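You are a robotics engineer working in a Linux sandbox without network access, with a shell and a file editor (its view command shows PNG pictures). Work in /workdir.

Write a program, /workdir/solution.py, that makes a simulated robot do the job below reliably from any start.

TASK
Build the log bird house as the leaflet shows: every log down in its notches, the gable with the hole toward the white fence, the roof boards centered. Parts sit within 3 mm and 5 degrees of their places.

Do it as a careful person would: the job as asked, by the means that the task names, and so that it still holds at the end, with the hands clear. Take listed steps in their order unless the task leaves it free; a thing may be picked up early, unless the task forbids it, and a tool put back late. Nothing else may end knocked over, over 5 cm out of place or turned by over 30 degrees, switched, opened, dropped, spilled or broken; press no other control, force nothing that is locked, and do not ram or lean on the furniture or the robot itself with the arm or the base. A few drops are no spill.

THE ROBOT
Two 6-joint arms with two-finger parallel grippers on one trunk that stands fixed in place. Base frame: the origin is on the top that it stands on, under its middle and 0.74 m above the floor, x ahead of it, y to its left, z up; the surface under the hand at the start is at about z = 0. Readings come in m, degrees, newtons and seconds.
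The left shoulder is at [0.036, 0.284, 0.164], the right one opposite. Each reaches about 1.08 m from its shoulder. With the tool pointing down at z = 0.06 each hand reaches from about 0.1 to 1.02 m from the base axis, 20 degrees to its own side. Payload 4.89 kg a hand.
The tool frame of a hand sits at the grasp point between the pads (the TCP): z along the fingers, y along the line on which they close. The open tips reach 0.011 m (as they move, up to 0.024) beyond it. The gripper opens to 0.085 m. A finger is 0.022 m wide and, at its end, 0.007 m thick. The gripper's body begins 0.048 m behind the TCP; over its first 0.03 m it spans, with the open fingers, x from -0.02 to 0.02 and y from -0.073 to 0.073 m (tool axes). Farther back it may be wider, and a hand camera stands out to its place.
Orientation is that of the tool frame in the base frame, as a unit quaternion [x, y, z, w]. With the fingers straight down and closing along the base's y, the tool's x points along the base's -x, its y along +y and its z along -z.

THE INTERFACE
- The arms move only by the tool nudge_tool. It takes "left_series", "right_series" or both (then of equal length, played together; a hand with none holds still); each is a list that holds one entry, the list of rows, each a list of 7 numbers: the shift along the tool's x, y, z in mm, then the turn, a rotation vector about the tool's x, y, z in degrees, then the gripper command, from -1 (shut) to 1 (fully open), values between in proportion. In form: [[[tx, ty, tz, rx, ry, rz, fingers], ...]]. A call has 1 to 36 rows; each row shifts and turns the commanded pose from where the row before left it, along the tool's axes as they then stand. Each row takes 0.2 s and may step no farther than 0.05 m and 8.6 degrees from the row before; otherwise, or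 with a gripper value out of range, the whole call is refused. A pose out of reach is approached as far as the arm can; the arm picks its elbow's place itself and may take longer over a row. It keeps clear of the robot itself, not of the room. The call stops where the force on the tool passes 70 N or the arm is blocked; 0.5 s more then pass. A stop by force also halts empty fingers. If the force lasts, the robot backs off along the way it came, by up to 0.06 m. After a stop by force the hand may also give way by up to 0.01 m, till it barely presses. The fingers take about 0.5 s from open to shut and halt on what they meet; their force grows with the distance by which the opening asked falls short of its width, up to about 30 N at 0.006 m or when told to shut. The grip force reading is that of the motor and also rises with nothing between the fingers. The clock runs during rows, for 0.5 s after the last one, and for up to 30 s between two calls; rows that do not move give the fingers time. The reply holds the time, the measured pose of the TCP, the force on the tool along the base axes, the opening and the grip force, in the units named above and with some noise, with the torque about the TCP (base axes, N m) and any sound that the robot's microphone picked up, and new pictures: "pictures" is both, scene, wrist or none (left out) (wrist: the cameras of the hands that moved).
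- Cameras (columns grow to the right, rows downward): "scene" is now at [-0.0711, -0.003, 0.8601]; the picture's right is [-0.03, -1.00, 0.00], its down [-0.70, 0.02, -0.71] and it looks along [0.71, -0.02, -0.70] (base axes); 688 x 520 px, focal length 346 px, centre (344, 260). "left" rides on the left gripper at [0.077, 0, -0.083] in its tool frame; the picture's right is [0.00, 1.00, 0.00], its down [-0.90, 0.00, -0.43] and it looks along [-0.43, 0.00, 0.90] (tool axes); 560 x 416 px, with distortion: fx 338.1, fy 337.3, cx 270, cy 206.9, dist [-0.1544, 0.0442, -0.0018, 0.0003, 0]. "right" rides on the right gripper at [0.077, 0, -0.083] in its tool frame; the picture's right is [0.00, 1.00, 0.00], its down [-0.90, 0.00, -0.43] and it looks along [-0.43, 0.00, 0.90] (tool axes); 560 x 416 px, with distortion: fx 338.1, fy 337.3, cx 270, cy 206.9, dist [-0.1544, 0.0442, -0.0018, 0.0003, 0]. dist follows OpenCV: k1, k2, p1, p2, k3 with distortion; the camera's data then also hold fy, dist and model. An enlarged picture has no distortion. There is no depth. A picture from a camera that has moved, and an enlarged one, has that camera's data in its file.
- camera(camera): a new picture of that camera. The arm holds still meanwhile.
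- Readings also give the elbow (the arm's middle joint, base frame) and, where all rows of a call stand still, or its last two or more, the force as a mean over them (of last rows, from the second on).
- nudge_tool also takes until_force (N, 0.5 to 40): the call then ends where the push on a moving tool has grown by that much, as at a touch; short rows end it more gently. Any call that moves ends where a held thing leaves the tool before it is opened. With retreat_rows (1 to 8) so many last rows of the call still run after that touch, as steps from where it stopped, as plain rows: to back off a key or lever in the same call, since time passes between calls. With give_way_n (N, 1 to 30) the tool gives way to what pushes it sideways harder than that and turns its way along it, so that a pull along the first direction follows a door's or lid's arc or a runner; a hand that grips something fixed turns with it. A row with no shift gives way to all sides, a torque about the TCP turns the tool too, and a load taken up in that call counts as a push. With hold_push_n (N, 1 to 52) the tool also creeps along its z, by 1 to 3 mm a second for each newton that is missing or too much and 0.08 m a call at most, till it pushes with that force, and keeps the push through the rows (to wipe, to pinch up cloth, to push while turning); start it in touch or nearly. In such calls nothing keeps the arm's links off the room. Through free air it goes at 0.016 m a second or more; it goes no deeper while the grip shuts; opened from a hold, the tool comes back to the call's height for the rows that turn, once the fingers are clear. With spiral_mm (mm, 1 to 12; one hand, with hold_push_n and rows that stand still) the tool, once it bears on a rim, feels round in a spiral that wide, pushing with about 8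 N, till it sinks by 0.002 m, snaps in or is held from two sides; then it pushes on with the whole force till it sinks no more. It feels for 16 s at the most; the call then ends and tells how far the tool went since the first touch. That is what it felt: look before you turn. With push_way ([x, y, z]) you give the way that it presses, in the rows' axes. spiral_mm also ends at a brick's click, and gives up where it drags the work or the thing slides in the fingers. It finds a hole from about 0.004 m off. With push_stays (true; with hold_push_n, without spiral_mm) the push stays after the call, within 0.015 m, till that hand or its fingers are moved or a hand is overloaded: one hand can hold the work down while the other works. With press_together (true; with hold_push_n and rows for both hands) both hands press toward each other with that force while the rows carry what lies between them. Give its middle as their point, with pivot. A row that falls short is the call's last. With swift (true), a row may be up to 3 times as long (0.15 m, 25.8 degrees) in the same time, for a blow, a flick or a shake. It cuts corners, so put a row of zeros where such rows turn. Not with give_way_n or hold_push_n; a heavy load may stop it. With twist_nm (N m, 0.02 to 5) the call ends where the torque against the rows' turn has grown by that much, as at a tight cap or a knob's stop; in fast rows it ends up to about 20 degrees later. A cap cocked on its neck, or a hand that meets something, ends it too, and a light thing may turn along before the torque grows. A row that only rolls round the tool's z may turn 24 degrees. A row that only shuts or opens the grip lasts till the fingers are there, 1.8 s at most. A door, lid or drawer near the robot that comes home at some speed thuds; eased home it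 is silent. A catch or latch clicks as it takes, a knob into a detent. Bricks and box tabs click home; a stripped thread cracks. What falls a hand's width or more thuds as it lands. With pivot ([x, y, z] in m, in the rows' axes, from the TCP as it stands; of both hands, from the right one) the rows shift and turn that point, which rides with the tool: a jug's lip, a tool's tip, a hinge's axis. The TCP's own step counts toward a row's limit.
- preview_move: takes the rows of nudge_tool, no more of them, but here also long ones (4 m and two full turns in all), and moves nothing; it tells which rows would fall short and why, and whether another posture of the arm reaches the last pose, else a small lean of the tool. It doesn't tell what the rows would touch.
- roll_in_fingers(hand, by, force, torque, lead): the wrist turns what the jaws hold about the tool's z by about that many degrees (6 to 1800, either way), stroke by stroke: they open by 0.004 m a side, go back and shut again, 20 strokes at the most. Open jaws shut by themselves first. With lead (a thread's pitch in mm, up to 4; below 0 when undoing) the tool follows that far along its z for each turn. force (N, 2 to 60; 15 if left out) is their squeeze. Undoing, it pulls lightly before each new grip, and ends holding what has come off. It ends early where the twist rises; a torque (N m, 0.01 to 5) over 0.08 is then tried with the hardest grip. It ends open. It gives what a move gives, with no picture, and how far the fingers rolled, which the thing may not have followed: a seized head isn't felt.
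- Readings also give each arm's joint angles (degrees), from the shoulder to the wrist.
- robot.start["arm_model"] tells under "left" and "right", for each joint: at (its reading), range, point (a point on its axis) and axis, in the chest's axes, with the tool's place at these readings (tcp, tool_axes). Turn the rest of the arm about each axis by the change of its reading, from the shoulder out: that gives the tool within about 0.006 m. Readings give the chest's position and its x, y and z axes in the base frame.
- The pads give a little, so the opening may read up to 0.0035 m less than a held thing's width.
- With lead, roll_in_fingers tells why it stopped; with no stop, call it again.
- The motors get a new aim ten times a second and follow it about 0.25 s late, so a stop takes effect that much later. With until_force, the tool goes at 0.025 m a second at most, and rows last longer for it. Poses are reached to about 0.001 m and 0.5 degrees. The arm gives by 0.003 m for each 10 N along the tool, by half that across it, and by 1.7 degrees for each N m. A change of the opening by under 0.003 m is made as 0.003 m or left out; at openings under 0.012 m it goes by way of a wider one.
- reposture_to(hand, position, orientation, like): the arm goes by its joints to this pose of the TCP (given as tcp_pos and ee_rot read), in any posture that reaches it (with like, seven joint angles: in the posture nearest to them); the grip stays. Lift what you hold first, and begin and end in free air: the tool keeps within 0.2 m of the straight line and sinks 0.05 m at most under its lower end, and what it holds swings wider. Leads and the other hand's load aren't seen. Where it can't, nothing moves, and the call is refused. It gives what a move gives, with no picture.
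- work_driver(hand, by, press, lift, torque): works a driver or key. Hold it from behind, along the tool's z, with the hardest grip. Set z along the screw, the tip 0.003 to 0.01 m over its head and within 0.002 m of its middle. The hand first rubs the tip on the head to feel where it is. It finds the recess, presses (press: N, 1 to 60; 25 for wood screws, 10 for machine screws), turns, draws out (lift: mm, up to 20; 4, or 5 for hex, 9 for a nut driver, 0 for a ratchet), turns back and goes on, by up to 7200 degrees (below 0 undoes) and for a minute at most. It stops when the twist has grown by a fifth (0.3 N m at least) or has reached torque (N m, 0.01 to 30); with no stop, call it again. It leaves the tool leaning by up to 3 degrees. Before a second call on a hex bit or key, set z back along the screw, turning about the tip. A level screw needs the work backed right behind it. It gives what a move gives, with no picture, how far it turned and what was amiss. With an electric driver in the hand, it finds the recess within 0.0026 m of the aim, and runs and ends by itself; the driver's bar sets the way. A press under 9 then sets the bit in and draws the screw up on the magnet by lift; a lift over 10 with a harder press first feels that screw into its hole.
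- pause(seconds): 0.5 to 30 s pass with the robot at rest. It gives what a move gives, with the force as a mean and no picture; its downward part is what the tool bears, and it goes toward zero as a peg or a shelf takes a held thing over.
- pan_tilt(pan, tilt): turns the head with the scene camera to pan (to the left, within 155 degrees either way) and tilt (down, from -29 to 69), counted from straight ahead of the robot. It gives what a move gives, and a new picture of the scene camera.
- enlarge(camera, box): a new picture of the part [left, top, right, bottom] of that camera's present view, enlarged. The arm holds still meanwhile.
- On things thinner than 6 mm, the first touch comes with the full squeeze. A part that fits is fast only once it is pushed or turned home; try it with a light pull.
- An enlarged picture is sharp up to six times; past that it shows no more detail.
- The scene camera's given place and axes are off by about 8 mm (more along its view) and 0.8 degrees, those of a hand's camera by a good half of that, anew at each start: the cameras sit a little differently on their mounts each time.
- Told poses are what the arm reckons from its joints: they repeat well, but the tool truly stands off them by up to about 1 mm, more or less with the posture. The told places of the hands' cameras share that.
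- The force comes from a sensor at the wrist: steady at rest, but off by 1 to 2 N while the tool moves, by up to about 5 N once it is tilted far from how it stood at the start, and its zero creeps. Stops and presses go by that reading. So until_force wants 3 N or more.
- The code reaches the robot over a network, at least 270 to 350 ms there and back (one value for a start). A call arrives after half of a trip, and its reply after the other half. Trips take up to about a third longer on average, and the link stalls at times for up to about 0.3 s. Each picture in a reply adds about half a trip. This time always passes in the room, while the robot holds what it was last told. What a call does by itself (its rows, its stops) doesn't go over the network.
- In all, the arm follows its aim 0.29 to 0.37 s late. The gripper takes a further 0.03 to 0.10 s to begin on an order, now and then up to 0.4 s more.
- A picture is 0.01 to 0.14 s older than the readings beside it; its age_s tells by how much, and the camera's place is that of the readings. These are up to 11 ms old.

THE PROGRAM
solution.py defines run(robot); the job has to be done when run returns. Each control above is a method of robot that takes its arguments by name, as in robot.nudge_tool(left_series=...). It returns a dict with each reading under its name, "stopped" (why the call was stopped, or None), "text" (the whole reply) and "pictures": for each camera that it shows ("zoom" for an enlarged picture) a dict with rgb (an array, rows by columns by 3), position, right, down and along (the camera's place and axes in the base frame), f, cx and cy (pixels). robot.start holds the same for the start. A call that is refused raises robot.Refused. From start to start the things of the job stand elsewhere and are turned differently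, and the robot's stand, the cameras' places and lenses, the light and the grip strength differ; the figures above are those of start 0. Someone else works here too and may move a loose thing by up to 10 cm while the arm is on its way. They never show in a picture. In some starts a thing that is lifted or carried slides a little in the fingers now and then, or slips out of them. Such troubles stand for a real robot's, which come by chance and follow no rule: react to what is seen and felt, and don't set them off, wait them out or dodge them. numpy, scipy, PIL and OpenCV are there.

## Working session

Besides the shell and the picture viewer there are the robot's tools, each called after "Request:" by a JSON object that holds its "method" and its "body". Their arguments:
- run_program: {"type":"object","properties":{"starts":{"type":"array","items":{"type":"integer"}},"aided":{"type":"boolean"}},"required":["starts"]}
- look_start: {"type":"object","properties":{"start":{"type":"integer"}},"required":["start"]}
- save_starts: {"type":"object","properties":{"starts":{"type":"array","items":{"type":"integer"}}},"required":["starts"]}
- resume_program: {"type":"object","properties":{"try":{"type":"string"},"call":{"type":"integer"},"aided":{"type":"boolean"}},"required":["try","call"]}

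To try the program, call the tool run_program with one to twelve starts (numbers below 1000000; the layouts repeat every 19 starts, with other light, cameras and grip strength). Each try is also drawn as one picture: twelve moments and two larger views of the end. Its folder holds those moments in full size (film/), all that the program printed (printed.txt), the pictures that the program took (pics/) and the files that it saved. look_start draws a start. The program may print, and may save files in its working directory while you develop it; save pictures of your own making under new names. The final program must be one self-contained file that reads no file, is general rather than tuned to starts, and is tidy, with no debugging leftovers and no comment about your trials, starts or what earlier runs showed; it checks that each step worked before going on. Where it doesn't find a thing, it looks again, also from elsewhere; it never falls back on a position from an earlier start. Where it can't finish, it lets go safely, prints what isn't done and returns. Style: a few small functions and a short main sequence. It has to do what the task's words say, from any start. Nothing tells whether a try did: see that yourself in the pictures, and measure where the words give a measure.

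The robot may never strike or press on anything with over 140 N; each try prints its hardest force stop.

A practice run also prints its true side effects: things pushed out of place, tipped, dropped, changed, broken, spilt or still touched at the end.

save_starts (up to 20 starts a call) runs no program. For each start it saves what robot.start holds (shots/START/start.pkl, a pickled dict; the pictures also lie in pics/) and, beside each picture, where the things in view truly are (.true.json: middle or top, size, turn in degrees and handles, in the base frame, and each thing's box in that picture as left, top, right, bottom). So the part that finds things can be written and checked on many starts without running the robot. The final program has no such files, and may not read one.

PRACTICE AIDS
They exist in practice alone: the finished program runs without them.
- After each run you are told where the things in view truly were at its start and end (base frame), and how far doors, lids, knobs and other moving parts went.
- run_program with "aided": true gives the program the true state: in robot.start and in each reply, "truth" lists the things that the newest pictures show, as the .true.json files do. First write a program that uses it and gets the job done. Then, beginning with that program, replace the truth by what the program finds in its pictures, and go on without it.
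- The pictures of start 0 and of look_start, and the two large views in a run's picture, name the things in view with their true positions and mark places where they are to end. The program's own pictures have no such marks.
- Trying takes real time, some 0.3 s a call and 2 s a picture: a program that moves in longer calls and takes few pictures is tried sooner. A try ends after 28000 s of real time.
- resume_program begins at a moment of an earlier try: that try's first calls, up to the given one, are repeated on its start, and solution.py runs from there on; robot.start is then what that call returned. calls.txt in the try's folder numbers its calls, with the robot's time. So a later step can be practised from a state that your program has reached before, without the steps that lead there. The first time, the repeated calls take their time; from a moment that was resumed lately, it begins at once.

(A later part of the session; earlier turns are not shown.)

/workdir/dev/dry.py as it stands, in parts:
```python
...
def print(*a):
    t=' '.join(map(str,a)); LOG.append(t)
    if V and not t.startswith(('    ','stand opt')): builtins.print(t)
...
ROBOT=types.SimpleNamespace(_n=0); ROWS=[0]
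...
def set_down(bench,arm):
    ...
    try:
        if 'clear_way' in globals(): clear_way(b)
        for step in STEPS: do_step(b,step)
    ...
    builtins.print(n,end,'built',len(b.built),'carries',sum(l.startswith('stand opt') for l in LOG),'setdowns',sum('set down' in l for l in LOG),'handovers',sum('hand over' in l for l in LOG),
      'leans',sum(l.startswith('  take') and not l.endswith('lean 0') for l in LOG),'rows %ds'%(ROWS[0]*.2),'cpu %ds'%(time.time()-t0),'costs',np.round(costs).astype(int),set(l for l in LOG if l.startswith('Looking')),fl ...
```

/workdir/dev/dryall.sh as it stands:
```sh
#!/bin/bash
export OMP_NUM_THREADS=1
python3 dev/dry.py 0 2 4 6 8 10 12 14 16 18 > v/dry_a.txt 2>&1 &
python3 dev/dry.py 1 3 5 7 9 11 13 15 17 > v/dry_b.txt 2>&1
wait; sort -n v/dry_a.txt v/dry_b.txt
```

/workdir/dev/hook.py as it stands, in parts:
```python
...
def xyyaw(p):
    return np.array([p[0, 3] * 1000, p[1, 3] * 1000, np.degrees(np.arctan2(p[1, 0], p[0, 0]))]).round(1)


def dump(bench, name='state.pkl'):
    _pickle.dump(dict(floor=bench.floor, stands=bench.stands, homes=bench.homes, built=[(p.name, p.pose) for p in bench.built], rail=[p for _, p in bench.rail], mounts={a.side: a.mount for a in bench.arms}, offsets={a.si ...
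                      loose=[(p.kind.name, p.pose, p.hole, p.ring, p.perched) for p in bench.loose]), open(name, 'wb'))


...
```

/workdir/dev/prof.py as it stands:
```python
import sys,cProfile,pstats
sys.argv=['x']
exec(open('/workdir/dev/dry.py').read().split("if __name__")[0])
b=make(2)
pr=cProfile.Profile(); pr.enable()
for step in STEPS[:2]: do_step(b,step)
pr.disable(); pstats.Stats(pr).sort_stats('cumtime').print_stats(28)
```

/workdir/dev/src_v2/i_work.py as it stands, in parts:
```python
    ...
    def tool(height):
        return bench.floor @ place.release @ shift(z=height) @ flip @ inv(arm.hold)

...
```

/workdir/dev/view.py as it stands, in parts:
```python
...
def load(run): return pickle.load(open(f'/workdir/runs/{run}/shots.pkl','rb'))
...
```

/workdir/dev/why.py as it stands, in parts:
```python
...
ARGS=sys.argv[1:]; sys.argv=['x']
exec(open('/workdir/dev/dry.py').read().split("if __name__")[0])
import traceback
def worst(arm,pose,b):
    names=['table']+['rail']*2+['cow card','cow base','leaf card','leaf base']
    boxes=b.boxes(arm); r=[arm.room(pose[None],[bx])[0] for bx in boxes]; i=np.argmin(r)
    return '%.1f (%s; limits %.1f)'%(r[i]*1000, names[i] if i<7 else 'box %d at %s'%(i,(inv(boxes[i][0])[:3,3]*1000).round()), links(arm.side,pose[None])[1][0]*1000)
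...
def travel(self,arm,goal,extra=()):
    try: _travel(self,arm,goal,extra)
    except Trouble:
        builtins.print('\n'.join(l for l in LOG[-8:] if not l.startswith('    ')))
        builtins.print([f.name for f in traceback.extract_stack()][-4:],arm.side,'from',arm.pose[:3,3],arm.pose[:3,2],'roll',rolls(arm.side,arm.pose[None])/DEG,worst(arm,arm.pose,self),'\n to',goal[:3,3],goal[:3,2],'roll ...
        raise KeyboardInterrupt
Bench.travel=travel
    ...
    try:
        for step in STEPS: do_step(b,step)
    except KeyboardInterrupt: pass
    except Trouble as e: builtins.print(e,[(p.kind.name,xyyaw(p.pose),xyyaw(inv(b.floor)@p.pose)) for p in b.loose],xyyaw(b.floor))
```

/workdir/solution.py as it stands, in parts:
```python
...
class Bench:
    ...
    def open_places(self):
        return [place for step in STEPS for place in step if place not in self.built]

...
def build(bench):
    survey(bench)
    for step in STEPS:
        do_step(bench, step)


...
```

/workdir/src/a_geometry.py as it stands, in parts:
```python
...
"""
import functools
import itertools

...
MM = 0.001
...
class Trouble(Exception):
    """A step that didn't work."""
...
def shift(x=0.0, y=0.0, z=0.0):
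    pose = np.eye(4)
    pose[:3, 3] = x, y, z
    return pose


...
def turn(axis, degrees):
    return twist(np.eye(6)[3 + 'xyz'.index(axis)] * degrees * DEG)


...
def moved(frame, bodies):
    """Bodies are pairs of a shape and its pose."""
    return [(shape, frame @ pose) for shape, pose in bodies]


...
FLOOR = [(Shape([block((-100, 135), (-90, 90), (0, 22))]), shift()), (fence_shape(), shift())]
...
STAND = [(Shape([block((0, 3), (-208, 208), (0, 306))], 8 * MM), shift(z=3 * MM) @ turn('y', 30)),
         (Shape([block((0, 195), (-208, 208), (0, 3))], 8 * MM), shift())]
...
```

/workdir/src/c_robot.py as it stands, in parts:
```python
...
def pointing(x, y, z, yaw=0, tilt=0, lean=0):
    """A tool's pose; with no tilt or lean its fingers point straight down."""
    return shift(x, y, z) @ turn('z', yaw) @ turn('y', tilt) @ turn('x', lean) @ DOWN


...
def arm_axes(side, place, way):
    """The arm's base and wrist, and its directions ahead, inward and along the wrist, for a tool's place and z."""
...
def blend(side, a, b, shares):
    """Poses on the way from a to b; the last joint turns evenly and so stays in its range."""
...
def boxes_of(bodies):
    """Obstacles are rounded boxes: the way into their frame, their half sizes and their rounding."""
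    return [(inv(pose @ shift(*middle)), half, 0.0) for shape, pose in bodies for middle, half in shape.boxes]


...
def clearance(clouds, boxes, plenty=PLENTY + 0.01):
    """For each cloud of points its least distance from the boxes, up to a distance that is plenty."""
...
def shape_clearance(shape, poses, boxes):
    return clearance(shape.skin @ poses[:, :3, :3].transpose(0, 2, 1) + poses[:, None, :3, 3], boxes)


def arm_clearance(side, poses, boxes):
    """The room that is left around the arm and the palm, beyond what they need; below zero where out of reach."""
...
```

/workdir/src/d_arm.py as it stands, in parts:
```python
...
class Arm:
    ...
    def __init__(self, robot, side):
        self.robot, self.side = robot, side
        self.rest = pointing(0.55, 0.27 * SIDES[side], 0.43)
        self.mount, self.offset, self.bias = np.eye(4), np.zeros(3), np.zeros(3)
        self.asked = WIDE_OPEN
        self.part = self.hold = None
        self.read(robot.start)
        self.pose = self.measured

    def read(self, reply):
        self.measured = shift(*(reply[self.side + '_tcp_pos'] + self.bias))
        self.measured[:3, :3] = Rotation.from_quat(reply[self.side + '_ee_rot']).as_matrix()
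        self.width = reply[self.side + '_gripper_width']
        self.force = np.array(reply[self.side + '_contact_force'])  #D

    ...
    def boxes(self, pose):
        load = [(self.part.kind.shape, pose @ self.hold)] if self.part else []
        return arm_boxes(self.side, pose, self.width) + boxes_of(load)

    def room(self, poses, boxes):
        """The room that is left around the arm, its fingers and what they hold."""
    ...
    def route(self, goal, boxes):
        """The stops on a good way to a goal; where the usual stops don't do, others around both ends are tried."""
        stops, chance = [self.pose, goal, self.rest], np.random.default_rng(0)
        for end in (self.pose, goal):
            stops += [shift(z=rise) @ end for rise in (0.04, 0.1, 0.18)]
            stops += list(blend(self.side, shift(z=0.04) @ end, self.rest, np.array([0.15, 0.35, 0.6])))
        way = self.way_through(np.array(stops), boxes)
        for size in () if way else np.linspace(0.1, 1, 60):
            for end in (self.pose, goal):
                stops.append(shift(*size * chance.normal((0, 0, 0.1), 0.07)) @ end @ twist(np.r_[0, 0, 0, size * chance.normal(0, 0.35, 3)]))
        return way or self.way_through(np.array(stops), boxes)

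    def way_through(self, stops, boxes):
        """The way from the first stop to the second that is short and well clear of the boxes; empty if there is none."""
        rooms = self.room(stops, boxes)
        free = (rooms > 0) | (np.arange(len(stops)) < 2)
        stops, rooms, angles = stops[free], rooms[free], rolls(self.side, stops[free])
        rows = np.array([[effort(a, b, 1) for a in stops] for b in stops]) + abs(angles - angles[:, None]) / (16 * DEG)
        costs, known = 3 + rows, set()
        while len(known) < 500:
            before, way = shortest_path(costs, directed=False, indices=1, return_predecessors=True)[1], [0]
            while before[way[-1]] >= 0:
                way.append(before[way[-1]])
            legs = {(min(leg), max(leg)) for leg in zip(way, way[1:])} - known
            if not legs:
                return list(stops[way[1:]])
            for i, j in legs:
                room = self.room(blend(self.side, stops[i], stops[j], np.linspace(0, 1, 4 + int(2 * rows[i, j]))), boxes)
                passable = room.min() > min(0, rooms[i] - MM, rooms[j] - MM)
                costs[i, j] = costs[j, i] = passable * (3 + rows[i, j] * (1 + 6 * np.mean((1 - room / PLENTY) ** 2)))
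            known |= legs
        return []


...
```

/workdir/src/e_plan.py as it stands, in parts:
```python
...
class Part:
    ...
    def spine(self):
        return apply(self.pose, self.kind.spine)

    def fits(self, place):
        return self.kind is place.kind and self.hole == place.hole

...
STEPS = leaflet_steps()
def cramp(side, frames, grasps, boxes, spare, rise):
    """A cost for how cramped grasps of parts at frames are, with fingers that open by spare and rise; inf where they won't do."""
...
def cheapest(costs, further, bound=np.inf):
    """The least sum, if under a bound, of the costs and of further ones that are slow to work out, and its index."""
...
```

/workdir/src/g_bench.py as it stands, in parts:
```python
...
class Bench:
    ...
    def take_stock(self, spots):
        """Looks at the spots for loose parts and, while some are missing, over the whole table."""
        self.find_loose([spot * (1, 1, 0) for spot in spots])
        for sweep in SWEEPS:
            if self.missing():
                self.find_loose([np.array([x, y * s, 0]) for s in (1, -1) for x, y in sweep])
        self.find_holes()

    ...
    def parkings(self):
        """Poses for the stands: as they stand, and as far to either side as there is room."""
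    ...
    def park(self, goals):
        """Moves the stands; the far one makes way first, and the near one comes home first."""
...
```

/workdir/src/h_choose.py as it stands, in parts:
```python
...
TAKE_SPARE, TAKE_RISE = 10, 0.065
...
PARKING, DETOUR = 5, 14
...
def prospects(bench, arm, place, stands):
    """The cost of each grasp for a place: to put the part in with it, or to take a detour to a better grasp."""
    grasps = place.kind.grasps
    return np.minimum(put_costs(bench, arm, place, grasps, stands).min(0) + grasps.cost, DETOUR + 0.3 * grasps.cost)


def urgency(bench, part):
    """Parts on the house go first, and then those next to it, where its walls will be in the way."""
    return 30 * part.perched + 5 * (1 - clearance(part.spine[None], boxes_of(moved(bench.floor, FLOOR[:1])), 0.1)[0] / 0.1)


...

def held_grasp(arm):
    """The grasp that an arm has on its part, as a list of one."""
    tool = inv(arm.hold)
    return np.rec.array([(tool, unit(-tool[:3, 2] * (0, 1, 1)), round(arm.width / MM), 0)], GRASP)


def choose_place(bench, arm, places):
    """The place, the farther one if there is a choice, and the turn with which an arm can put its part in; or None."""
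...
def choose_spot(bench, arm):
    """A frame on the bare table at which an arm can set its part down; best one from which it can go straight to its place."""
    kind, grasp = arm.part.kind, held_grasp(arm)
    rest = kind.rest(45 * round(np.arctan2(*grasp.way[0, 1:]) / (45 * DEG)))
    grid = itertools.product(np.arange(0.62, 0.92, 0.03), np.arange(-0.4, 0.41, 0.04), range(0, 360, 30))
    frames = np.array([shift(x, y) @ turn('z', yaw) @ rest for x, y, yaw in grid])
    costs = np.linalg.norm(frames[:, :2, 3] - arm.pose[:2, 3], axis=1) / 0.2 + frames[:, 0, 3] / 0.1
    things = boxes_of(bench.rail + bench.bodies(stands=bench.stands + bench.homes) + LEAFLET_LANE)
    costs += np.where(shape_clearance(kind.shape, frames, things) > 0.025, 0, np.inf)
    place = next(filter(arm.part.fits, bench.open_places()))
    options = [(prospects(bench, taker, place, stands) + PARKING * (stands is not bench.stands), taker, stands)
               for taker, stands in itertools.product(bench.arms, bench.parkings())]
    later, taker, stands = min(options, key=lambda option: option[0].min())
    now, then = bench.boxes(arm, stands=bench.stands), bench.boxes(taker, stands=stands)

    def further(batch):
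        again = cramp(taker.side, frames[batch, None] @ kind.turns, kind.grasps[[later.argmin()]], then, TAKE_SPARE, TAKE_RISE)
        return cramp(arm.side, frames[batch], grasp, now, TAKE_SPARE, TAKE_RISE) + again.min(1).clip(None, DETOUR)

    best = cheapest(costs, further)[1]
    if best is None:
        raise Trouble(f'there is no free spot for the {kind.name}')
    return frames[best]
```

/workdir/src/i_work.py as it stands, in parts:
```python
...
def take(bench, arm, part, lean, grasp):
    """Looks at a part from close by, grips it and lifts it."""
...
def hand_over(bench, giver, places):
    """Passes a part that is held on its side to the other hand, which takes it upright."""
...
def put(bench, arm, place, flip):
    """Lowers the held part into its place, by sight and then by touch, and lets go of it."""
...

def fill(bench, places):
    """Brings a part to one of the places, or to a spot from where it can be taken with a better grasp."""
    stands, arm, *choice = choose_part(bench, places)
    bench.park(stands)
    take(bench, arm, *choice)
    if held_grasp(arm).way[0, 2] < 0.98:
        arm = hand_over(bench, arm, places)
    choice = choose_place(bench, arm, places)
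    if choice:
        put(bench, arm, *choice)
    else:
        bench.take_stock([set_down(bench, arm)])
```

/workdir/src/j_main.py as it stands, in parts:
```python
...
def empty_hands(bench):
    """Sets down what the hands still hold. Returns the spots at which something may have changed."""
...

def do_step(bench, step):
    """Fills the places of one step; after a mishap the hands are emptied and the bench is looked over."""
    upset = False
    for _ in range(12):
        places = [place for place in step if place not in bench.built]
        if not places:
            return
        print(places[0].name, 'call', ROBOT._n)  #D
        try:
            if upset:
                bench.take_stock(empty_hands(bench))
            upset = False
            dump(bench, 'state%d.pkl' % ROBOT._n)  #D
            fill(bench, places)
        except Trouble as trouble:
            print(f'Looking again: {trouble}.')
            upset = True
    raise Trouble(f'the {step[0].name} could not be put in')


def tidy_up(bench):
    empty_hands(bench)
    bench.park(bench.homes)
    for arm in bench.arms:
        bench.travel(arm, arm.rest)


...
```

```bash
cd /workdir; python3 - <<'E'
import pickle
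st=pickle.load(open('shots/0/start.pkl','rb'))
for j in st['arm_model']['left']['joints'] if 'joints' in st['arm_model']['left'] else st['arm_model']['left']: print(j)
E
python3 - <<'E'
s=open('/workdir/dev/why.py').read()
s=s.replace("        raise KeyboardInterrupt","""        for end,nm in ((arm.pose,'from'),(goal,'goal')):
          for rise in (0,0.04,0.1):
            P=np.r_[blend(arm.side,end,shift(z=rise+1e-6)@end,np.linspace(0,1,4)),blend(arm.side,shift(z=rise)@end,arm.rest,np.linspace(0,1,24))]
            r=arm.room(P,self.boxes(arm)); builtins.print('  ',nm,rise,(r*1000).round().astype(int),worst(arm,P[r.argmin()],self))
        raise KeyboardInterrupt""")
open('/workdir/dev/why.py','w').write(s)
E
export OMP_NUM_THREADS=1; python3 dev/why.py 8 12 17 | grep -A9 "^\[" > v/a.txt & python3 dev/why.py 10 14 | grep -A9 "^\["; wait; cat v/a.txt
```

```text
at
range
point
axis
slides
tcp
tool_axes
['do_step', 'fill', 'put', 'travel'] left from [0.87 0.19 0.09] [ 0.42  0.07 -0.91] roll [-162.65] 9.3 (table; limits 9.3) 
 to [ 0.65 -0.16  0.16] [ 0.47  0.52 -0.71] roll [-145.03] 5.0 (box 57 at [ 550. -287.  425.]; limits 40.1) 
 stands [array([125., 125.,   0.]), array([540., 220., 180.])] floor [700.6 -74.5  -5. ]
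   from 0 [ 9  9  9  9  9 22 30 30 30 30 30 30 30 30 30 30 30 30 30 30 30 30 30 30 30 30 30 30] 9.3 (table; limits 9.3)
   from 0.04 [ 9  9  9  9  9 22 30 30 30 30 30 30 30 30 30 30 30 30 30 30 30 30 30 30 30 30 30 30] 9.3 (table; limits 9.3)
   from 0.1 [ 9  9  9  9  9 22 30 30 30 30 30 30 30 30 30 30 30 30 30 30 30 30 30 30 30 30 30 30] 9.3 (table; limits 9.3)
   goal 0 [  5   5   5   5   5 -13 -25 -23 -22 -13  -8  14  30  30  30  30  30  30  30  30  30  30  30  30  30  30  30  30] -25.3 (box 58 at [ 550. -254.  425.]; limits 62.4)
   goal 0.04 [  5  -6 -16 -24 -24 -28 -37 -21 -29 -33 -11  14  30  30  30  30  30  30  30  30  30  30  30  30  30  30  30  30] -37.0 (box 58 at [ 550. -254.  425.]; limits 62.4)
   goal 0.1 [  5 -20 -41 -46 -46 -41 -49 -40 -44 -20  -7  21  30  30  30  30  30  30  30  30  30  30  30  30  30  30  30  30] -48.8 (box 60 at [ 550. -242.  460.]; limits 62.4)
===== 14
--
['do_step', 'fill', 'put', 'travel'] right from [ 0.97 -0.05  0.1 ] [ 0.16  0.69 -0.71] roll [-114.3] 19.2 (box 33 at [876. -49.  97.]; limits 21.1) 
 to [0.71 0.03 0.2 ] [ 0.71 -0.   -0.71] roll [156.73] 10.6 (box 30 at [756.   8. 119.]; limits 19.7) 
 stands [array([125., 125.,   0.]), array([540., 220., 180.])] floor [815.5  30.    0. ]
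   from 0 [ 19  19  19  19  19  27  25   9  -4 -12  -9  12  17  -7  -9  10  30  30  30  30  30  30  30  30  30  30  30  30] -12.5 (box 39 at [876.   8. 119.]; limits 111.5)
   from 0.04 [19 18 15 11 11 30 30 28  8 -9 -5 20 21  3  5 19 30 30 30 30 30 30 30 30 30 30 30 30] -8.6 (box 40 at [876.  52. 119.]; limits 111.5)
   from 0.1 [ 19  13   3 -10 -10  18  30  30  30  30  30  30  30  30  30  30  30  30  30  30  30  30  30  30  30  30  30  30] -10.2 (table; limits -10.2)
   goal 0 [11 11 11 11 11 14 20 30 30 30 30 30 30 30 30 30 30 30 30 30 30 30 30 30 30 30 30 30] 10.6 (box 30 at [756.   8. 119.]; limits 19.7)
   goal 0.04 [11 20 20 20 20 30 30 30 30 30 30 30 30 30 30 30 30 30 30 30 30 30 30 30 30 30 30 30] 10.6 (box 30 at [756.   8. 119.]; limits 19.7)
   goal 0.1 [11 20 20 20 20 30 30 30 30 30 30 30 30 30 30 30 30 30 30 30 30 30 30 30 30 30 30 30] 10.6 (box 30 at [756.   8. 119.]; limits 19.7)
['do_step', 'fill', 'put', 'travel'] left from [0.99 0.15 0.1 ] [ 0.25 -0.28 -0.93] roll [94.75] 26.9 (table; limits 26.9) 
 to [0.78 0.09 0.2 ] [ 0.27  0.03 -0.96] roll [-157.13] 10.6 (box 30 at [738.  65. 119.]; limits 19.0) 
 stands [array([ 125., -125.,    0.]), array([ 540., -220.,  180.])] floor [794.6  94.9   7. ]
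   from 0 [ 27  27  27  27  27  19  17  15   5 -12 -12   2  23  24  28  30  30  30  30  30  30  30  30  30  30  30  30  30] -12.3 (box 39 at [857.  80. 119.]; limits 155.0)
   from 0.04 [27 22 17 12 12 30 30 30 10 -2 11 28 30 30 30 30 30 30 30 30 30 30 30 30 30 30 30 30] -2.4 (box 39 at [857.  80. 119.]; limits 135.4)
   from 0.1 [ 27  15   0 -18 -18   8  30  30  30  30  30  30  30  30  30  30  30  30  30  30  30  30  30  30  30  30  30  30] -17.6 (table; limits -17.6)
   goal 0 [11 11 11 11 11 19 28 30 30 30 30 30 30 30 30 30 30 30 30 30 30 30 30 30 30 30 30 30] 10.6 (box 30 at [738.  65. 119.]; limits 19.0)
   goal 0.04 [11 19 19 19 19 30 30 30 30 30 30 30 30 30 30 30 30 30 30 30 30 30 30 30 30 30 30 30] 10.6 (box 30 at [738.  65. 119.]; limits 19.0)
   goal 0.1 [11 19 19 19 19 30 30 30 30 30 30 30 30 30 30 30 30 30 30 30 30 30 30 30 30 30 30 30] 10.6 (box 30 at [738.  65. 119.]; limits 19.0)
===== 12
--
['do_step', 'fill', 'put', 'travel'] left from [0.96 0.08 0.09] [-0.   -0.82 -0.57] roll [91.34] 15.2 (table; limits 15.2) 
 to [0.73 0.01 0.19] [ 0.82 -0.01 -0.57] roll [-163.34] 8.1 (table; limits 8.1) 
 stands [array([ 125., -125.,    0.]), array([ 540., -220.,  180.])] floor [784.5   4.3  -1. ]
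   from 0 [ 15  15  15  15  15  30  25   4  -1 -12 -11   9  30  11  12  23  30  30  30  30  30  30  30  30  30  30  30  30] -12.3 (box 31 at [845.  26. 119.]; limits 71.0)
   from 0.04 [15 13 10  7  7 30 30 22  2 -8  0 17 30 23 25 30 30 30 30 30 30 30 30 30 30 30 30 30] -8.1 (box 30 at [844. -19. 119.]; limits 71.0)
   from 0.1 [ 15   9  -1 -13 -13  15  30  30  30  30  30  30  30  30  30  30  30  30  30  30  30  30  30  30  30  30  30  30] -12.8 (table; limits -12.8)
   goal 0 [ 8  8  8  8  8 15 20 29 30 30 30 30 30 30 30 30 30 30 30 30 30 30 30 30 30 30 30 30] 8.1 (table; limits 8.1)
   goal 0.04 [ 8  8  8  8  8 21 30 30 30 30 30 30 30 30 30 30 30 30 30 30 30 30 30 30 30 30 30 30] 8.1 (table; limits 8.1)
   goal 0.1 [ 8  8  8  8  8 21 30 30 30 30 30 30 30 30 30 30 30 30 30 30 30 30 30 30 30 30 30 30] 8.1 (table; limits 8.1)
===== 17
--
['park', 'carry_stand', 'take_turn', 'travel'] right from [ 0.88 -0.    0.08] [ 0.    0.57 -0.82] roll [-102.06] 1.1 (cow card; limits 98.4) 
 to [ 0.55 -0.27  0.43] [ 0.  0. -1.] roll [-1.86] 30.0 (table; limits 160.0) 
 stands [array([66., 30.,  0.]), array([555.,   0., 180.])] floor [815.5  30.    0. ]
   from 0 [ 1  1  1  1  1  0  1  4  9 16 24 30 30 30 30 30 30 30 30 30 30 30 30 30 30 30 30 30] -0.2 (cow card; limits 115.5)
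   from 0.04 [ 1  1  0  0  0 -1  1  5 12 19 27 30 30 30 30 30 30 30 30 30 30 30 30 30 30 30 30 30] -0.8 (cow card; limits 109.6)
   from 0.1 [ 1  0 -1 -1 -1 -1  3  8 15 22 30 30 30 30 30 30 30 30 30 30 30 30 30 30 30 30 30 30] -1.0 (cow card; limits 59.1)
   goal 0 [30 30 30 30 30 30 30 30 30 30 30 30 30 30 30 30 30 30 30 30 30 30 30 30 30 30 30 30] 30.0 (table; limits 160.0)
   goal 0.04 [30 30 30 30 30 30 30 30 30 30 30 30 30 30 30 30 30 30 30 30 30 30 30 30 30 30 30 30] 30.0 (table; limits 160.0)
   goal 0.1 [30 30 30 30 30 30 30 30 30 30 30 30 30 30 30 30 30 30 30 30 30 30 30 30 30 30 30 30] 30.0 (table; limits 160.0)
```

```bash
cd /workdir; python3 - <<'E'
import pickle
st=pickle.load(open('shots/0/start.pkl','rb'))
print(st['arm_model']['left']['range'])
def sub(f,a,b):
    s=open(f).read(); assert s.count(a)==1,(f,a,s.count(a)); open(f,'w').write(s.replace(a,b))
sub('src/d_arm.py',"""            stops += list(blend(self.side, shift(z=0.04) @ end, self.rest, np.array([0.15, 0.35, 0.6])))
""","""            for turned in blend(self.side, shift(z=0.04) @ end, self.rest, np.array([0.15, 0.35, 0.6])):
                stops += [turned, shift(*(turned - end)[:3, 3]) @ end]
""")
sub('src/d_arm.py',"min(0, rooms[i] - MM, rooms[j] - MM)","min(0, rooms[[i, j]].min() - 2 * MM)")
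f='src/h_choose.py'
s=open(f).read()
a=s.index("def urgency("); b=s.index("def held_grasp(")
s=s[:a]+'''def choose_grasp(bench, offers):
    """The cost and the best among offers of (costs of the grasps, the stands' parking, arm, part).

    The best is given as the parking, the arm, the part, its frame in the fingers, and the grasp.
    """
    bound, choice = np.inf, None
    for costs, stands, arm, part in sorted(offers, key=lambda offer: offer[0].min()):
        kind, count = part.kind, len(costs)
        angles = (0, -8, 8, -15, 15) if kind.is_round else (0,)
        leans = np.array([flip @ turn('x', angle) for angle in angles for flip in kind.turns])
        frames, boxes = part.pose @ leans, bench.boxes(arm, [part], stands=stands)
        costs = costs + np.repeat(np.abs(angles) / 2, len(kind.turns))[:, None]
        costs[frames[:, 2, :3] @ kind.grasps.tool[:, :3, 2].T > -0.45] = np.inf
        bound, best = cheapest(costs.ravel(), lambda i: cramp(
            arm.side, frames[i // count], kind.grasps[i % count], boxes, TAKE_SPARE, TAKE_RISE), bound)
        if best is not None:
            choice = stands, arm, part, leans[best // count], kind.grasps[best % count]
    return bound, choice


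def choose_part(bench, places):
    """The easiest start on one of the places. Parts that lie on other things go first."""
    offers = []
    for arm, stands in itertools.product(bench.arms, bench.parkings()):
        later = {place: prospects(bench, arm, place, stands) + PARKING * (stands is not bench.stands) for place in places}
        for part in bench.loose:
            fitting = [later[place] for place in places if part.fits(place)]
            if fitting:
                offers.append((np.min(fitting, 0) + part.penalty - 40 * part.perched, stands, arm, part))
    cost, choice = choose_grasp(bench, offers)
    if choice is None:
        raise Trouble(f'no {places[0].kind.name} can be reached')
    print('  cost %.1f' % (cost - choice[2].penalty), 'park' * (choice[0] is not bench.stands))  #D
    return choice


def any_grasp(bench, part, parking=PARKING):
    """The cost and the choice of the easiest way to take a part at all."""
    return choose_grasp(bench, [(part.kind.grasps.cost + parking * (stands is not bench.stands), stands, arm, part)
                                for arm, stands in itertools.product(bench.arms, bench.parkings())])


def hemmed_in(bench):
    """The parts next to the floor that will be hard to reach once the walls stand, each with the cost of that."""
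    later = copy.copy(bench)
    later.built, later.loose = [place for step in STEPS[:-2] for place in step], []
    near = [part for part in bench.loose if clearance(part.spine[None], boxes_of(moved(bench.floor, FLOOR)), 1) < 0.1]
    return [(part, any_grasp(later, part, 0)[0]) for part in near]


'''+s[b:]
s=s.replace("""    costs += np.where(shape_clearance(kind.shape, frames, things) > 0.025, 0, np.inf)
""","""    things += [(back, half, 0.04) for back, half, _ in boxes_of(moved(bench.floor, FLOOR))]
    costs += np.where(shape_clearance(kind.shape, frames, things) > 0.025, 0, np.inf)
""")
open(f,'w').write(s)
sub('src/a_geometry.py',"import functools\n","import copy\nimport functools\n")
f='src/i_work.py'
s=open(f).read()
a=s.index("def fill(")
s=s[:a]+'''def clear_way(bench):
    """Sees to the parts that the walls will hem in: logs are marked to go first, others are moved. Tells whether one was."""
    for part, cost in hemmed_in(bench):
        print('  near', part.kind.name, xyyaw(part.pose), round(cost, 1))  #D
        if part.kind.is_round:
            part.penalty = -4 * min(cost, 8)
        elif cost > 8:
            choice = any_grasp(bench, part)[1]
            if choice:
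                bench.park(choice[0])
                take(bench, *choice[1:])
                bench.take_stock([set_down(bench, choice[1])])
                return True
    return False


def fill(bench, step):
    """Brings a part to its place in a step, or to a spot where it is easier to take. Tells whether there was any to do."""
    places = [place for place in step if place not in bench.built]
    if not places:
        return False
    print(places[0].name, 'call', ROBOT._n)  #D
    dump(bench, 'state%d.pkl' % ROBOT._n)  #D
    stands, arm, *choice = choose_part(bench, places)
    bench.park(stands)
    take(bench, arm, *choice)
    if held_grasp(arm).way[0, 2] < 0.98:
        arm = hand_over(bench, arm, places)
    choice = choose_place(bench, arm, places)
    if choice:
        put(bench, arm, *choice)
    else:
        bench.take_stock([set_down(bench, arm)])
    return True
'''
open(f,'w').write(s)
f='src/j_main.py'
s=open(f).read()
a=s.index("def do_step("); b=s.index("def tidy_up(")
s=s[:a]+'''def persist(job, bench, *details):
    """Repeats a job till it has nothing left to do; after a mishap the hands are emptied and the bench is looked over."""
    upset = False
    for _ in range(14):
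        try:
            if upset:
                bench.take_stock(empty_hands(bench))
            upset = False
            if not job(bench, *details):
                return
        except Trouble as trouble:
            print(f'Looking again: {trouble}.')
            upset = True
    raise Trouble('too many tries have failed')


'''+s[b:]
s=s.replace("""    for step in STEPS:
        do_step(bench, step)""","""    persist(clear_way, bench)
    for step in STEPS:
        persist(fill, bench, step)""")
open(f,'w').write(s)
for f in ('dev/dry.py','dev/why.py','dev/prof.py'):
    s=open(f).read().replace("do_step(b,step)","persist(fill,b,step)").replace("if 'clear_way' in globals(): clear_way(b)","persist(clear_way,b)").replace("        for step in STEPS: persist(fill,b,step)\n    except KeyboardInterrupt","        persist(clear_way,b)\n        for step in STEPS: persist(fill,b,step)\n    except KeyboardInterrupt")
    s=s.replace("'costs',np.round","'near',[l.split()[1][0]+l.split()[-1] for l in LOG if l.startswith('  near') and float(l.split()[-1])>2],'costs',np.round")
    open(f,'w').write(s)
E
cat > v/t.py <<'E'
import sys; sys.argv=['x']
exec(open('/workdir/dev/dry.py').read().split("if __name__")[0])
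for x,y,z in ((.55,.27,.43),(.5,.3,.48),(.45,.3,.48),(.5,.32,.48),(.45,.32,.5),(.5,.29,.52),(.42,.29,.5)):
    P=pointing(x,y,z)[None]
    builtins.print(x,y,z,[round(1000*arm_clearance('left',P,boxes_of(moved(shift(cx,cy),STAND)))[0],1) for cx,cy in ((.125,.125),(.066,.1),(.066,.05),(.066,0))], np.degrees(np.arctan2(*arm_axes('left',P[:,:3,3],P[:,:3,2])[2][0,1::-1])))
E
python3 v/t.py
```

```text
[[-170.0, 170.0], [-95.0, 112.0], [0.0, 0.0], [2.0, 164.0], [-66.0, 273.0], [-170.0, 170.0], [-175.0, 175.0]]
0.55 0.27 0.43 [np.float64(30.0), np.float64(22.0), np.float64(23.2), np.float64(29.9)] -1.8619496792190409
0.5 0.3 0.48 [np.float64(30.0), np.float64(13.8), np.float64(13.8), np.float64(20.7)] 1.8313407057315036
0.45 0.3 0.48 [np.float64(30.0), np.float64(13.1), np.float64(13.1), np.float64(20.1)] 2.06871092041688
0.5 0.32 0.48 [np.float64(30.0), np.float64(6.7), np.float64(6.7), np.float64(14.4)] 4.47157553203182
0.45 0.32 0.5 [np.float64(30.0), np.float64(5.1), np.float64(5.1), np.float64(13.0)] 5.058813500880129
0.5 0.29 0.52 [np.float64(30.0), np.float64(17.3), np.float64(17.3), np.float64(23.9)] 0.5215793429016808
0.42 0.29 0.5 [np.float64(30.0), np.float64(17.0), np.float64(17.0), np.float64(23.6)] 0.6379153110804751
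```

```bash
cd /workdir; sed -i 's/pointing(0.55, 0.27 \* SIDES\[side\], 0.43)/pointing(0.48, 0.28 * SIDES[side], 0.5)/' src/d_arm.py; bash dev/dryall.sh
```

```text
0 ok built 19 carries 10 setdowns 0 handovers 0 leans 0 rows 675s cpu 27s near ['l6.2'] costs [2 4 4 6 0 0 0 0 0 1 0 0 0 5 5 2 7 0 5] set()
1 ok built 19 carries 4 setdowns 0 handovers 0 leans 0 rows 526s cpu 21s near ['l7.9'] costs [ 3  7  0  2  0  2  0  1  0  2  0  1  0  3  1  2 12  4  8] set()
2 ok built 19 carries 8 setdowns 0 handovers 0 leans 0 rows 616s cpu 22s near ['l3.3', 'l7.2'] costs [ 3  5  0  6  0  2  0  3  0  2  0  3  0  2  1  2 10  0  6] set()
3 FAIL too many tries have failed built 18 carries 6 setdowns 0 handovers 0 leans 0 rows 562s cpu 25s near ['rinf'] costs [2 5 0 2 0 0 1 5 0 1 0 1 0 2 0 0 7 5] {'Looking again: no roof board can be reached.'}
4 FAIL too many tries have failed built 18 carries 4 setdowns 0 handovers 0 leans 1 rows 495s cpu 27s near ['s7.1', 'l5.2', 'r5.2'] costs [12  0  0  0  0  0  0  0  0  1  0  0  0  1  0  5  8  0] {'Looking again: no roof board can be reached.'}
5 ok built 19 carries 10 setdowns 0 handovers 0 leans 0 rows 685s cpu 23s near ['l3.5'] costs [2 5 8 5 0 0 1 2 0 6 0 0 0 3 0 4 8 0 5] set()
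6 ok built 19 carries 6 setdowns 0 handovers 0 leans 0 rows 580s cpu 23s near ['l6.1'] costs [ 1  3  5  0  0  0  0  0  0  0  0  0  0  1  5  0 10  0  4] set()
7 ok built 19 carries 8 setdowns 0 handovers 0 leans 0 rows 634s cpu 24s near ['l3.9'] costs [0 3 5 2 0 5 0 0 0 0 0 0 0 2 0 2 5 5 1] set()
8 ok built 19 carries 8 setdowns 1 handovers 0 leans 1 rows 686s cpu 23s near ['s2.3', 'l11.8'] costs [ 0  5 12  0  0  1  4  5  0  2  0  1  0  2  0  5  1  0 15  0] set()
9 ok built 19 carries 8 setdowns 0 handovers 0 leans 0 rows 621s cpu 20s near ['l3.0'] costs [ 5  6  2  0  0  1  0  0  0  2  0  0  0  1  0  1 13  5  7] set()
10 ok built 19 carries 6 setdowns 0 handovers 0 leans 0 rows 581s cpu 28s near ['s2.4'] costs [1 5 2 0 0 0 0 0 0 0 0 0 0 0 0 1 6 0 2] set()
11 FAIL too many tries have failed built 18 carries 4 setdowns 1 handovers 0 leans 1 rows 514s cpu 26s near ['s3.1', 'l7.4', 'rinf'] costs [ 0  6  7  0  0  0  0  0  0  0  0  0  0  1  4  1 15  0  5] {'Looking again: no roof board can be reached.'}
12 ok built 19 carries 8 setdowns 0 handovers 0 leans 0 rows 625s cpu 26s near ['l5.8'] costs [ 0  4 12  0  0  5  0  0  0  0  0  0  0  2  0  1  6  0 10] set()
13 ok built 19 carries 6 setdowns 1 handovers 0 leans 0 rows 610s cpu 23s near ['l6.1', 'r2.3'] costs [ 1  4  1  5  0  0  0  0  0  0  0  0  1  4  0  1  7  0 16  0] set()
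14 ok built 19 carries 6 setdowns 1 handovers 0 leans 1 rows 596s cpu 24s near ['s2.4', 'l2.8', 'l17.3', 'l5.0'] costs [ 2  4  6 24  1  0  1  0  0  0  1  0  0  0  5  1  0  6  0  5] set()
15 ok built 19 carries 14 setdowns 0 handovers 0 leans 0 rows 747s cpu 22s near ['l2.6', 'l5.3'] costs [5 6 5 8 0 1 0 1 0 1 0 2 0 8 6 4 7 5 3] set()
16 ok built 19 carries 8 setdowns 0 handovers 0 leans 0 rows 633s cpu 25s near [] costs [0 5 0 5 0 0 0 0 0 0 0 0 0 5 0 0 1 0 2] set()
17 ok built 19 carries 12 setdowns 0 handovers 0 leans 0 rows 720s cpu 31s near ['l3.2'] costs [2 4 5 6 0 1 0 0 0 1 0 0 0 5 5 0 7 5 1] set()
18 ok built 19 carries 16 setdowns 2 handovers 0 leans 0 rows 843s cpu 27s near ['l2.3'] costs [ 5  2  0  5  0 14  2  6  4  0 14  8  6  4  0  8  7  2 14  0 10] set()
```

```bash
cd /workdir; python3 - <<'E'
def sub(f,a,b):
    s=open(f).read(); assert s.count(a)==1,(f,a,s.count(a)); open(f,'w').write(s.replace(a,b))
sub('src/h_choose.py',"[place for step in STEPS[:-2] for place in step], []","bench.built + bench.open_places(), []")
sub('src/h_choose.py',"once the walls stand","once the house stands")
sub('src/i_work.py','''        if part.kind.is_round:
            part.penalty = -4 * min(cost, 8)
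        elif cost > 8:
''','''        part.penalty = -3 * min(cost, 10)
        if cost > 6 and not part.kind.is_round:
''')
sub('src/i_work.py',"Sees to the parts that the walls will hem in: logs are marked to go first, others are moved. Tells whether one was.","Marks the parts that the house will hem in to go first, or moves one that is needed too late. Tells whether it did.")
E
OMP_NUM_THREADS=1 python3 dev/dry.py 4 13; python3 dev/build.py j hook; python3 -m pyflakes solution.py 2>/dev/null | head
```

```text
4 ok built 19 carries 8 setdowns 1 handovers 0 leans 1 rows 619s cpu 28s near ['s7.1', 'l12.6', 'rinf', 's7.1', 'l12.6'] costs [12  0  0  0  0  0  0  0  0  1  0  0  0  1  0  0  5  0  3] set()
13 ok built 19 carries 6 setdowns 0 handovers 0 leans 0 rows 582s cpu 22s near ['l6.1', 'r3.5'] costs [1 4 1 5 0 0 0 0 0 0 0 0 1 4 0 2 1 4 7] set()
```

Request:
{"method": "run_program", "body": {"starts": [3,11]}}

```text
start 3: the program crashed; ended at 1152 s after 452 calls; force stops 0; side effects: bell rack leaflet was pushed out of place; picture: runs/017_start3/film.png
truly, at the start (base frame, m): bird house floor middle [0.837, 0.049, 0.022], turned 92.0 degrees; short log middle [0.636, -0.12, 0.011], turned 62.0 degrees; short log middle [0.633, 0.042, 0.011], turned 50.0 degrees; short log middle [0.645, -0.233, 0.011], turned 178.0 degrees; short log middle [0.696, -0.284, 0.011], turned 175.0 degrees; short log middle [0.684, -0.354, 0.011], turned -5.0 degrees; short log middle [0.588, -0.427, 0.011], turned -23.0 degrees; long log middle [0.874, -0.126, 0.011], turned -2.0 degrees; long log middle [0.836, -0.17, 0.011], turned 179.0 degrees; long log middle [0.912, -0.226, 0.011], turned -178.0 degrees; long log middle [0.923, -0.281,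 0.011], turned -176.0 degrees; long log middle [0.905, -0.33, 0.011], turned -180.0 degrees; long log middle [0.883, -0.448, 0.011], turned -123.0 degrees; long log middle [0.865, 0.289, 0.011], turned 6.0 degrees; entrance gable middle [0.609, 0.264, 0.03], turned 95.0 degrees; plain gable middle [0.681, 0.277, 0.03], turned 73.0 degrees
truly, at the end (base frame, m): bird house floor middle [0.837, 0.049, 0.022], turned 92.0 degrees; short log middle [0.88, 0.051, 0.055], turned 92.0 degrees; short log middle [0.76, 0.047, 0.055], turned 92.0 degrees; short log middle [0.88, 0.051, 0.033], turned 92.0 degrees; short log middle [0.88, 0.051, 0.077], turned 92.0 degrees; short log middle [0.76, 0.047, 0.033], turned -88.0 degrees; short log middle [0.76, 0.048, 0.077], turned 92.0 degrees; long log middle [0.818, 0.094, 0.044], turned 2.0 degrees; long log middle [0.821, 0.004, 0.066], turned -179.0 degrees; long log middle [0.821, 0.005, 0.088], turned -179.0 degrees; long log middle [0.819, 0.095, 0.088], turned -179.0 degrees; long log middle [0.82, 0.05, 0.146], turned 1.0 degrees; long log middle [0.818, 0.094, 0.066], turned -178.0 degrees; long log middle [0.821, 0.004, 0.044], turned 2.0 degrees; entrance gable middle [0.88, 0.051, 0.118], turned 91.0 degrees; plain gable middle [0.76, 0.049, 0.118], turned 92.0 degrees
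Looking again: no roof board can be reached.
Looking again: no roof board can be reached.
Traceback (most recent call last):
  File "solution.py", line 1616, in run
    _run(ROBOT)
    ~~~~^^^^^^^
  File "solution.py", line 1533, in run
    stage(bench)
    ~~~~~^^^^^^^
  File "solution.py", line 1526, in build
    persist(fill, bench, step)
    ~~~~~~~^^^^^^^^^^^^^^^^^^^
  File "solution.py", line 1505, in persist
    bench.take_stock(empty_hands(bench))
    ~~~~~~~~~~~~~~~~^^^^^^^^^^^^^^^^^^^^
  File "solution.py", line 1077, in take_stock
    self.find_loose([spot * (1, 1, 0) for spot in spots])
    ~~~~~~~~~~~~~~~^^^^^^^^^^^^^^^^^^^^^^^^^^^^^^^^^^^^^^
  File "solution.py", line 1052, in find_loose
    self.loose = found + [old for old in self.loose if old.perched or not (shown(old) or old.runs_into([part.body for part in found]))]
                                                                                         ~~~~~~~~~~~~~^^^^^^^^^^^^^^^^^^^^^^^^^^^^^^^
  File "solution.py", line 723, in runs_into
    return clearance(self.spine[None], boxes_of(bodies))[0] < 2 * MM
           ~~~~~~~~~^^^^^^^^^^^^^^^^^^^^^^^^^^^^^^^^^^^^
  File "solution.py", line 499, in clearance
    backs, halves, radii = (np.array(column, np.float32) for column in zip(*boxes))
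    ^^^^^^^^^^^^^^^^^^^^
ValueError: not enough values to unpack (expected 3, got 0)

start 11: the program ran to its end; ended at 1536 s after 576 calls; force stops 0; side effects: bell rack leaflet was pushed out of place; bh long6 is still touched; picture: runs/017_start11/film.png
truly, at the start (base frame, m): bird house floor middle [0.827, -0.093, 0.022], turned 92.0 degrees; short log middle [0.688, -0.215, 0.011], turned -177.0 degrees; short log middle [0.732, -0.28, 0.011], turned -179.0 degrees; short log middle [0.645, -0.056, 0.011], turned 81.0 degrees; short log middle [0.651, -0.354, 0.011], turned 167.0 degrees; short log middle [0.774, -0.547, 0.011], turned -67.0 degrees; short log middle [0.572, -0.538, 0.011], turned 168.0 degrees; long log middle [0.929, -0.222, 0.011], turned -175.0 degrees; long log middle [0.925, -0.269, 0.011], turned 179.0 degrees; long log middle [0.879, -0.326, 0.011], turned 179.0 degrees; long log middle [0.911, -0.385, 0.011], turned -179.0 degrees; long log middle [0.91, -0.427, 0.011], turned -179.0 degrees; long log middle [0.919, -0.57, 0.011], turned -145.0 degrees; long log middle [0.907, 0.131, 0.011], turned 4.0 degrees; entrance gable middle [0.767, 0.171, 0.03], turned 89.0 degrees; plain gable middle [0.631, 0.127, 0.03], turned 122.0 degrees
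truly, at the end (base frame, m): bird house floor middle [0.827, -0.093, 0.022], turned 92.0 degrees; short log middle [0.87, -0.092, 0.033], turned -89.0 degrees; short log middle [0.75, -0.095, 0.077], turned -88.0 degrees; short log middle [0.75, -0.096, 0.033], turned -88.0 degrees; short log middle [0.75, -0.095, 0.055], turned -88.0 degrees; short log middle [0.87, -0.092, 0.055], turned 92.0 degrees; short log middle [0.871, -0.092, 0.077], turned -88.0 degrees; long log middle [0.809, -0.049, 0.044], turned -178.0 degrees; long log middle [0.809, -0.049, 0.066], turned -179.0 degrees; long log middle [0.812, -0.138, 0.044], turned -178.0 degrees; long log middle [0.812, -0.139, 0.088], turned 2.0 degrees; long log middle [0.812, -0.138, 0.066], turned -178.0 degrees; long log middle [0.81, -0.049, 0.088], turned -178.0 degrees; long log middle [0.813, -0.093, 0.16], turned 1.0 degrees; entrance gable middle [0.871, -0.092, 0.118], turned 92.0 degrees; plain gable middle [0.752, -0.096, 0.118], turned 92.0 degrees
Looking again: the long log slipped out of the fingers.
Looking again: the long log is not where it was.
Looking again: the long log is not where it was.
Looking again: the long log is not where it was.
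Looking again: the long log is not where it was.
Looking again: the long log is not where it was.
Looking again: the long log is not where it was.
Looking again: the long log is not where it was.
Looking again: the long log is not where it was.
Looking again: the right arm did not get through (stopped in row 11 (right hand): the held thing left the tool; the commanded pose is now the measured one).
Looking again: the gable is not seen in the fingers as it should be.
Looking again: the ridge log does not go down.
Looking again: there is no free spot for the long log.
Looking again: there is no free spot for the long log.
Looking again: there is no free spot for the long log.
Looking again: there is no free spot for the long log.
Looking again: there is no free spot for the long log.
Looking again: there is no free spot for the long log.
Looking again: there is no free spot for the long log.
Looking again: there is no free spot for the long log.
Looking again: there is no free spot for the long log.
Looking again: there is no free spot for the long log.
Looking again: there is no free spot for the long log.
Looking again: there is no free spot for the long log.
Looking again: there is no free spot for the long log.
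Stopped: too many tries have failed.
Stopped: there is no free spot for the long log.
Not done: ridge log, lower roof board, lower roof board, upper roof board, upper roof board.
```

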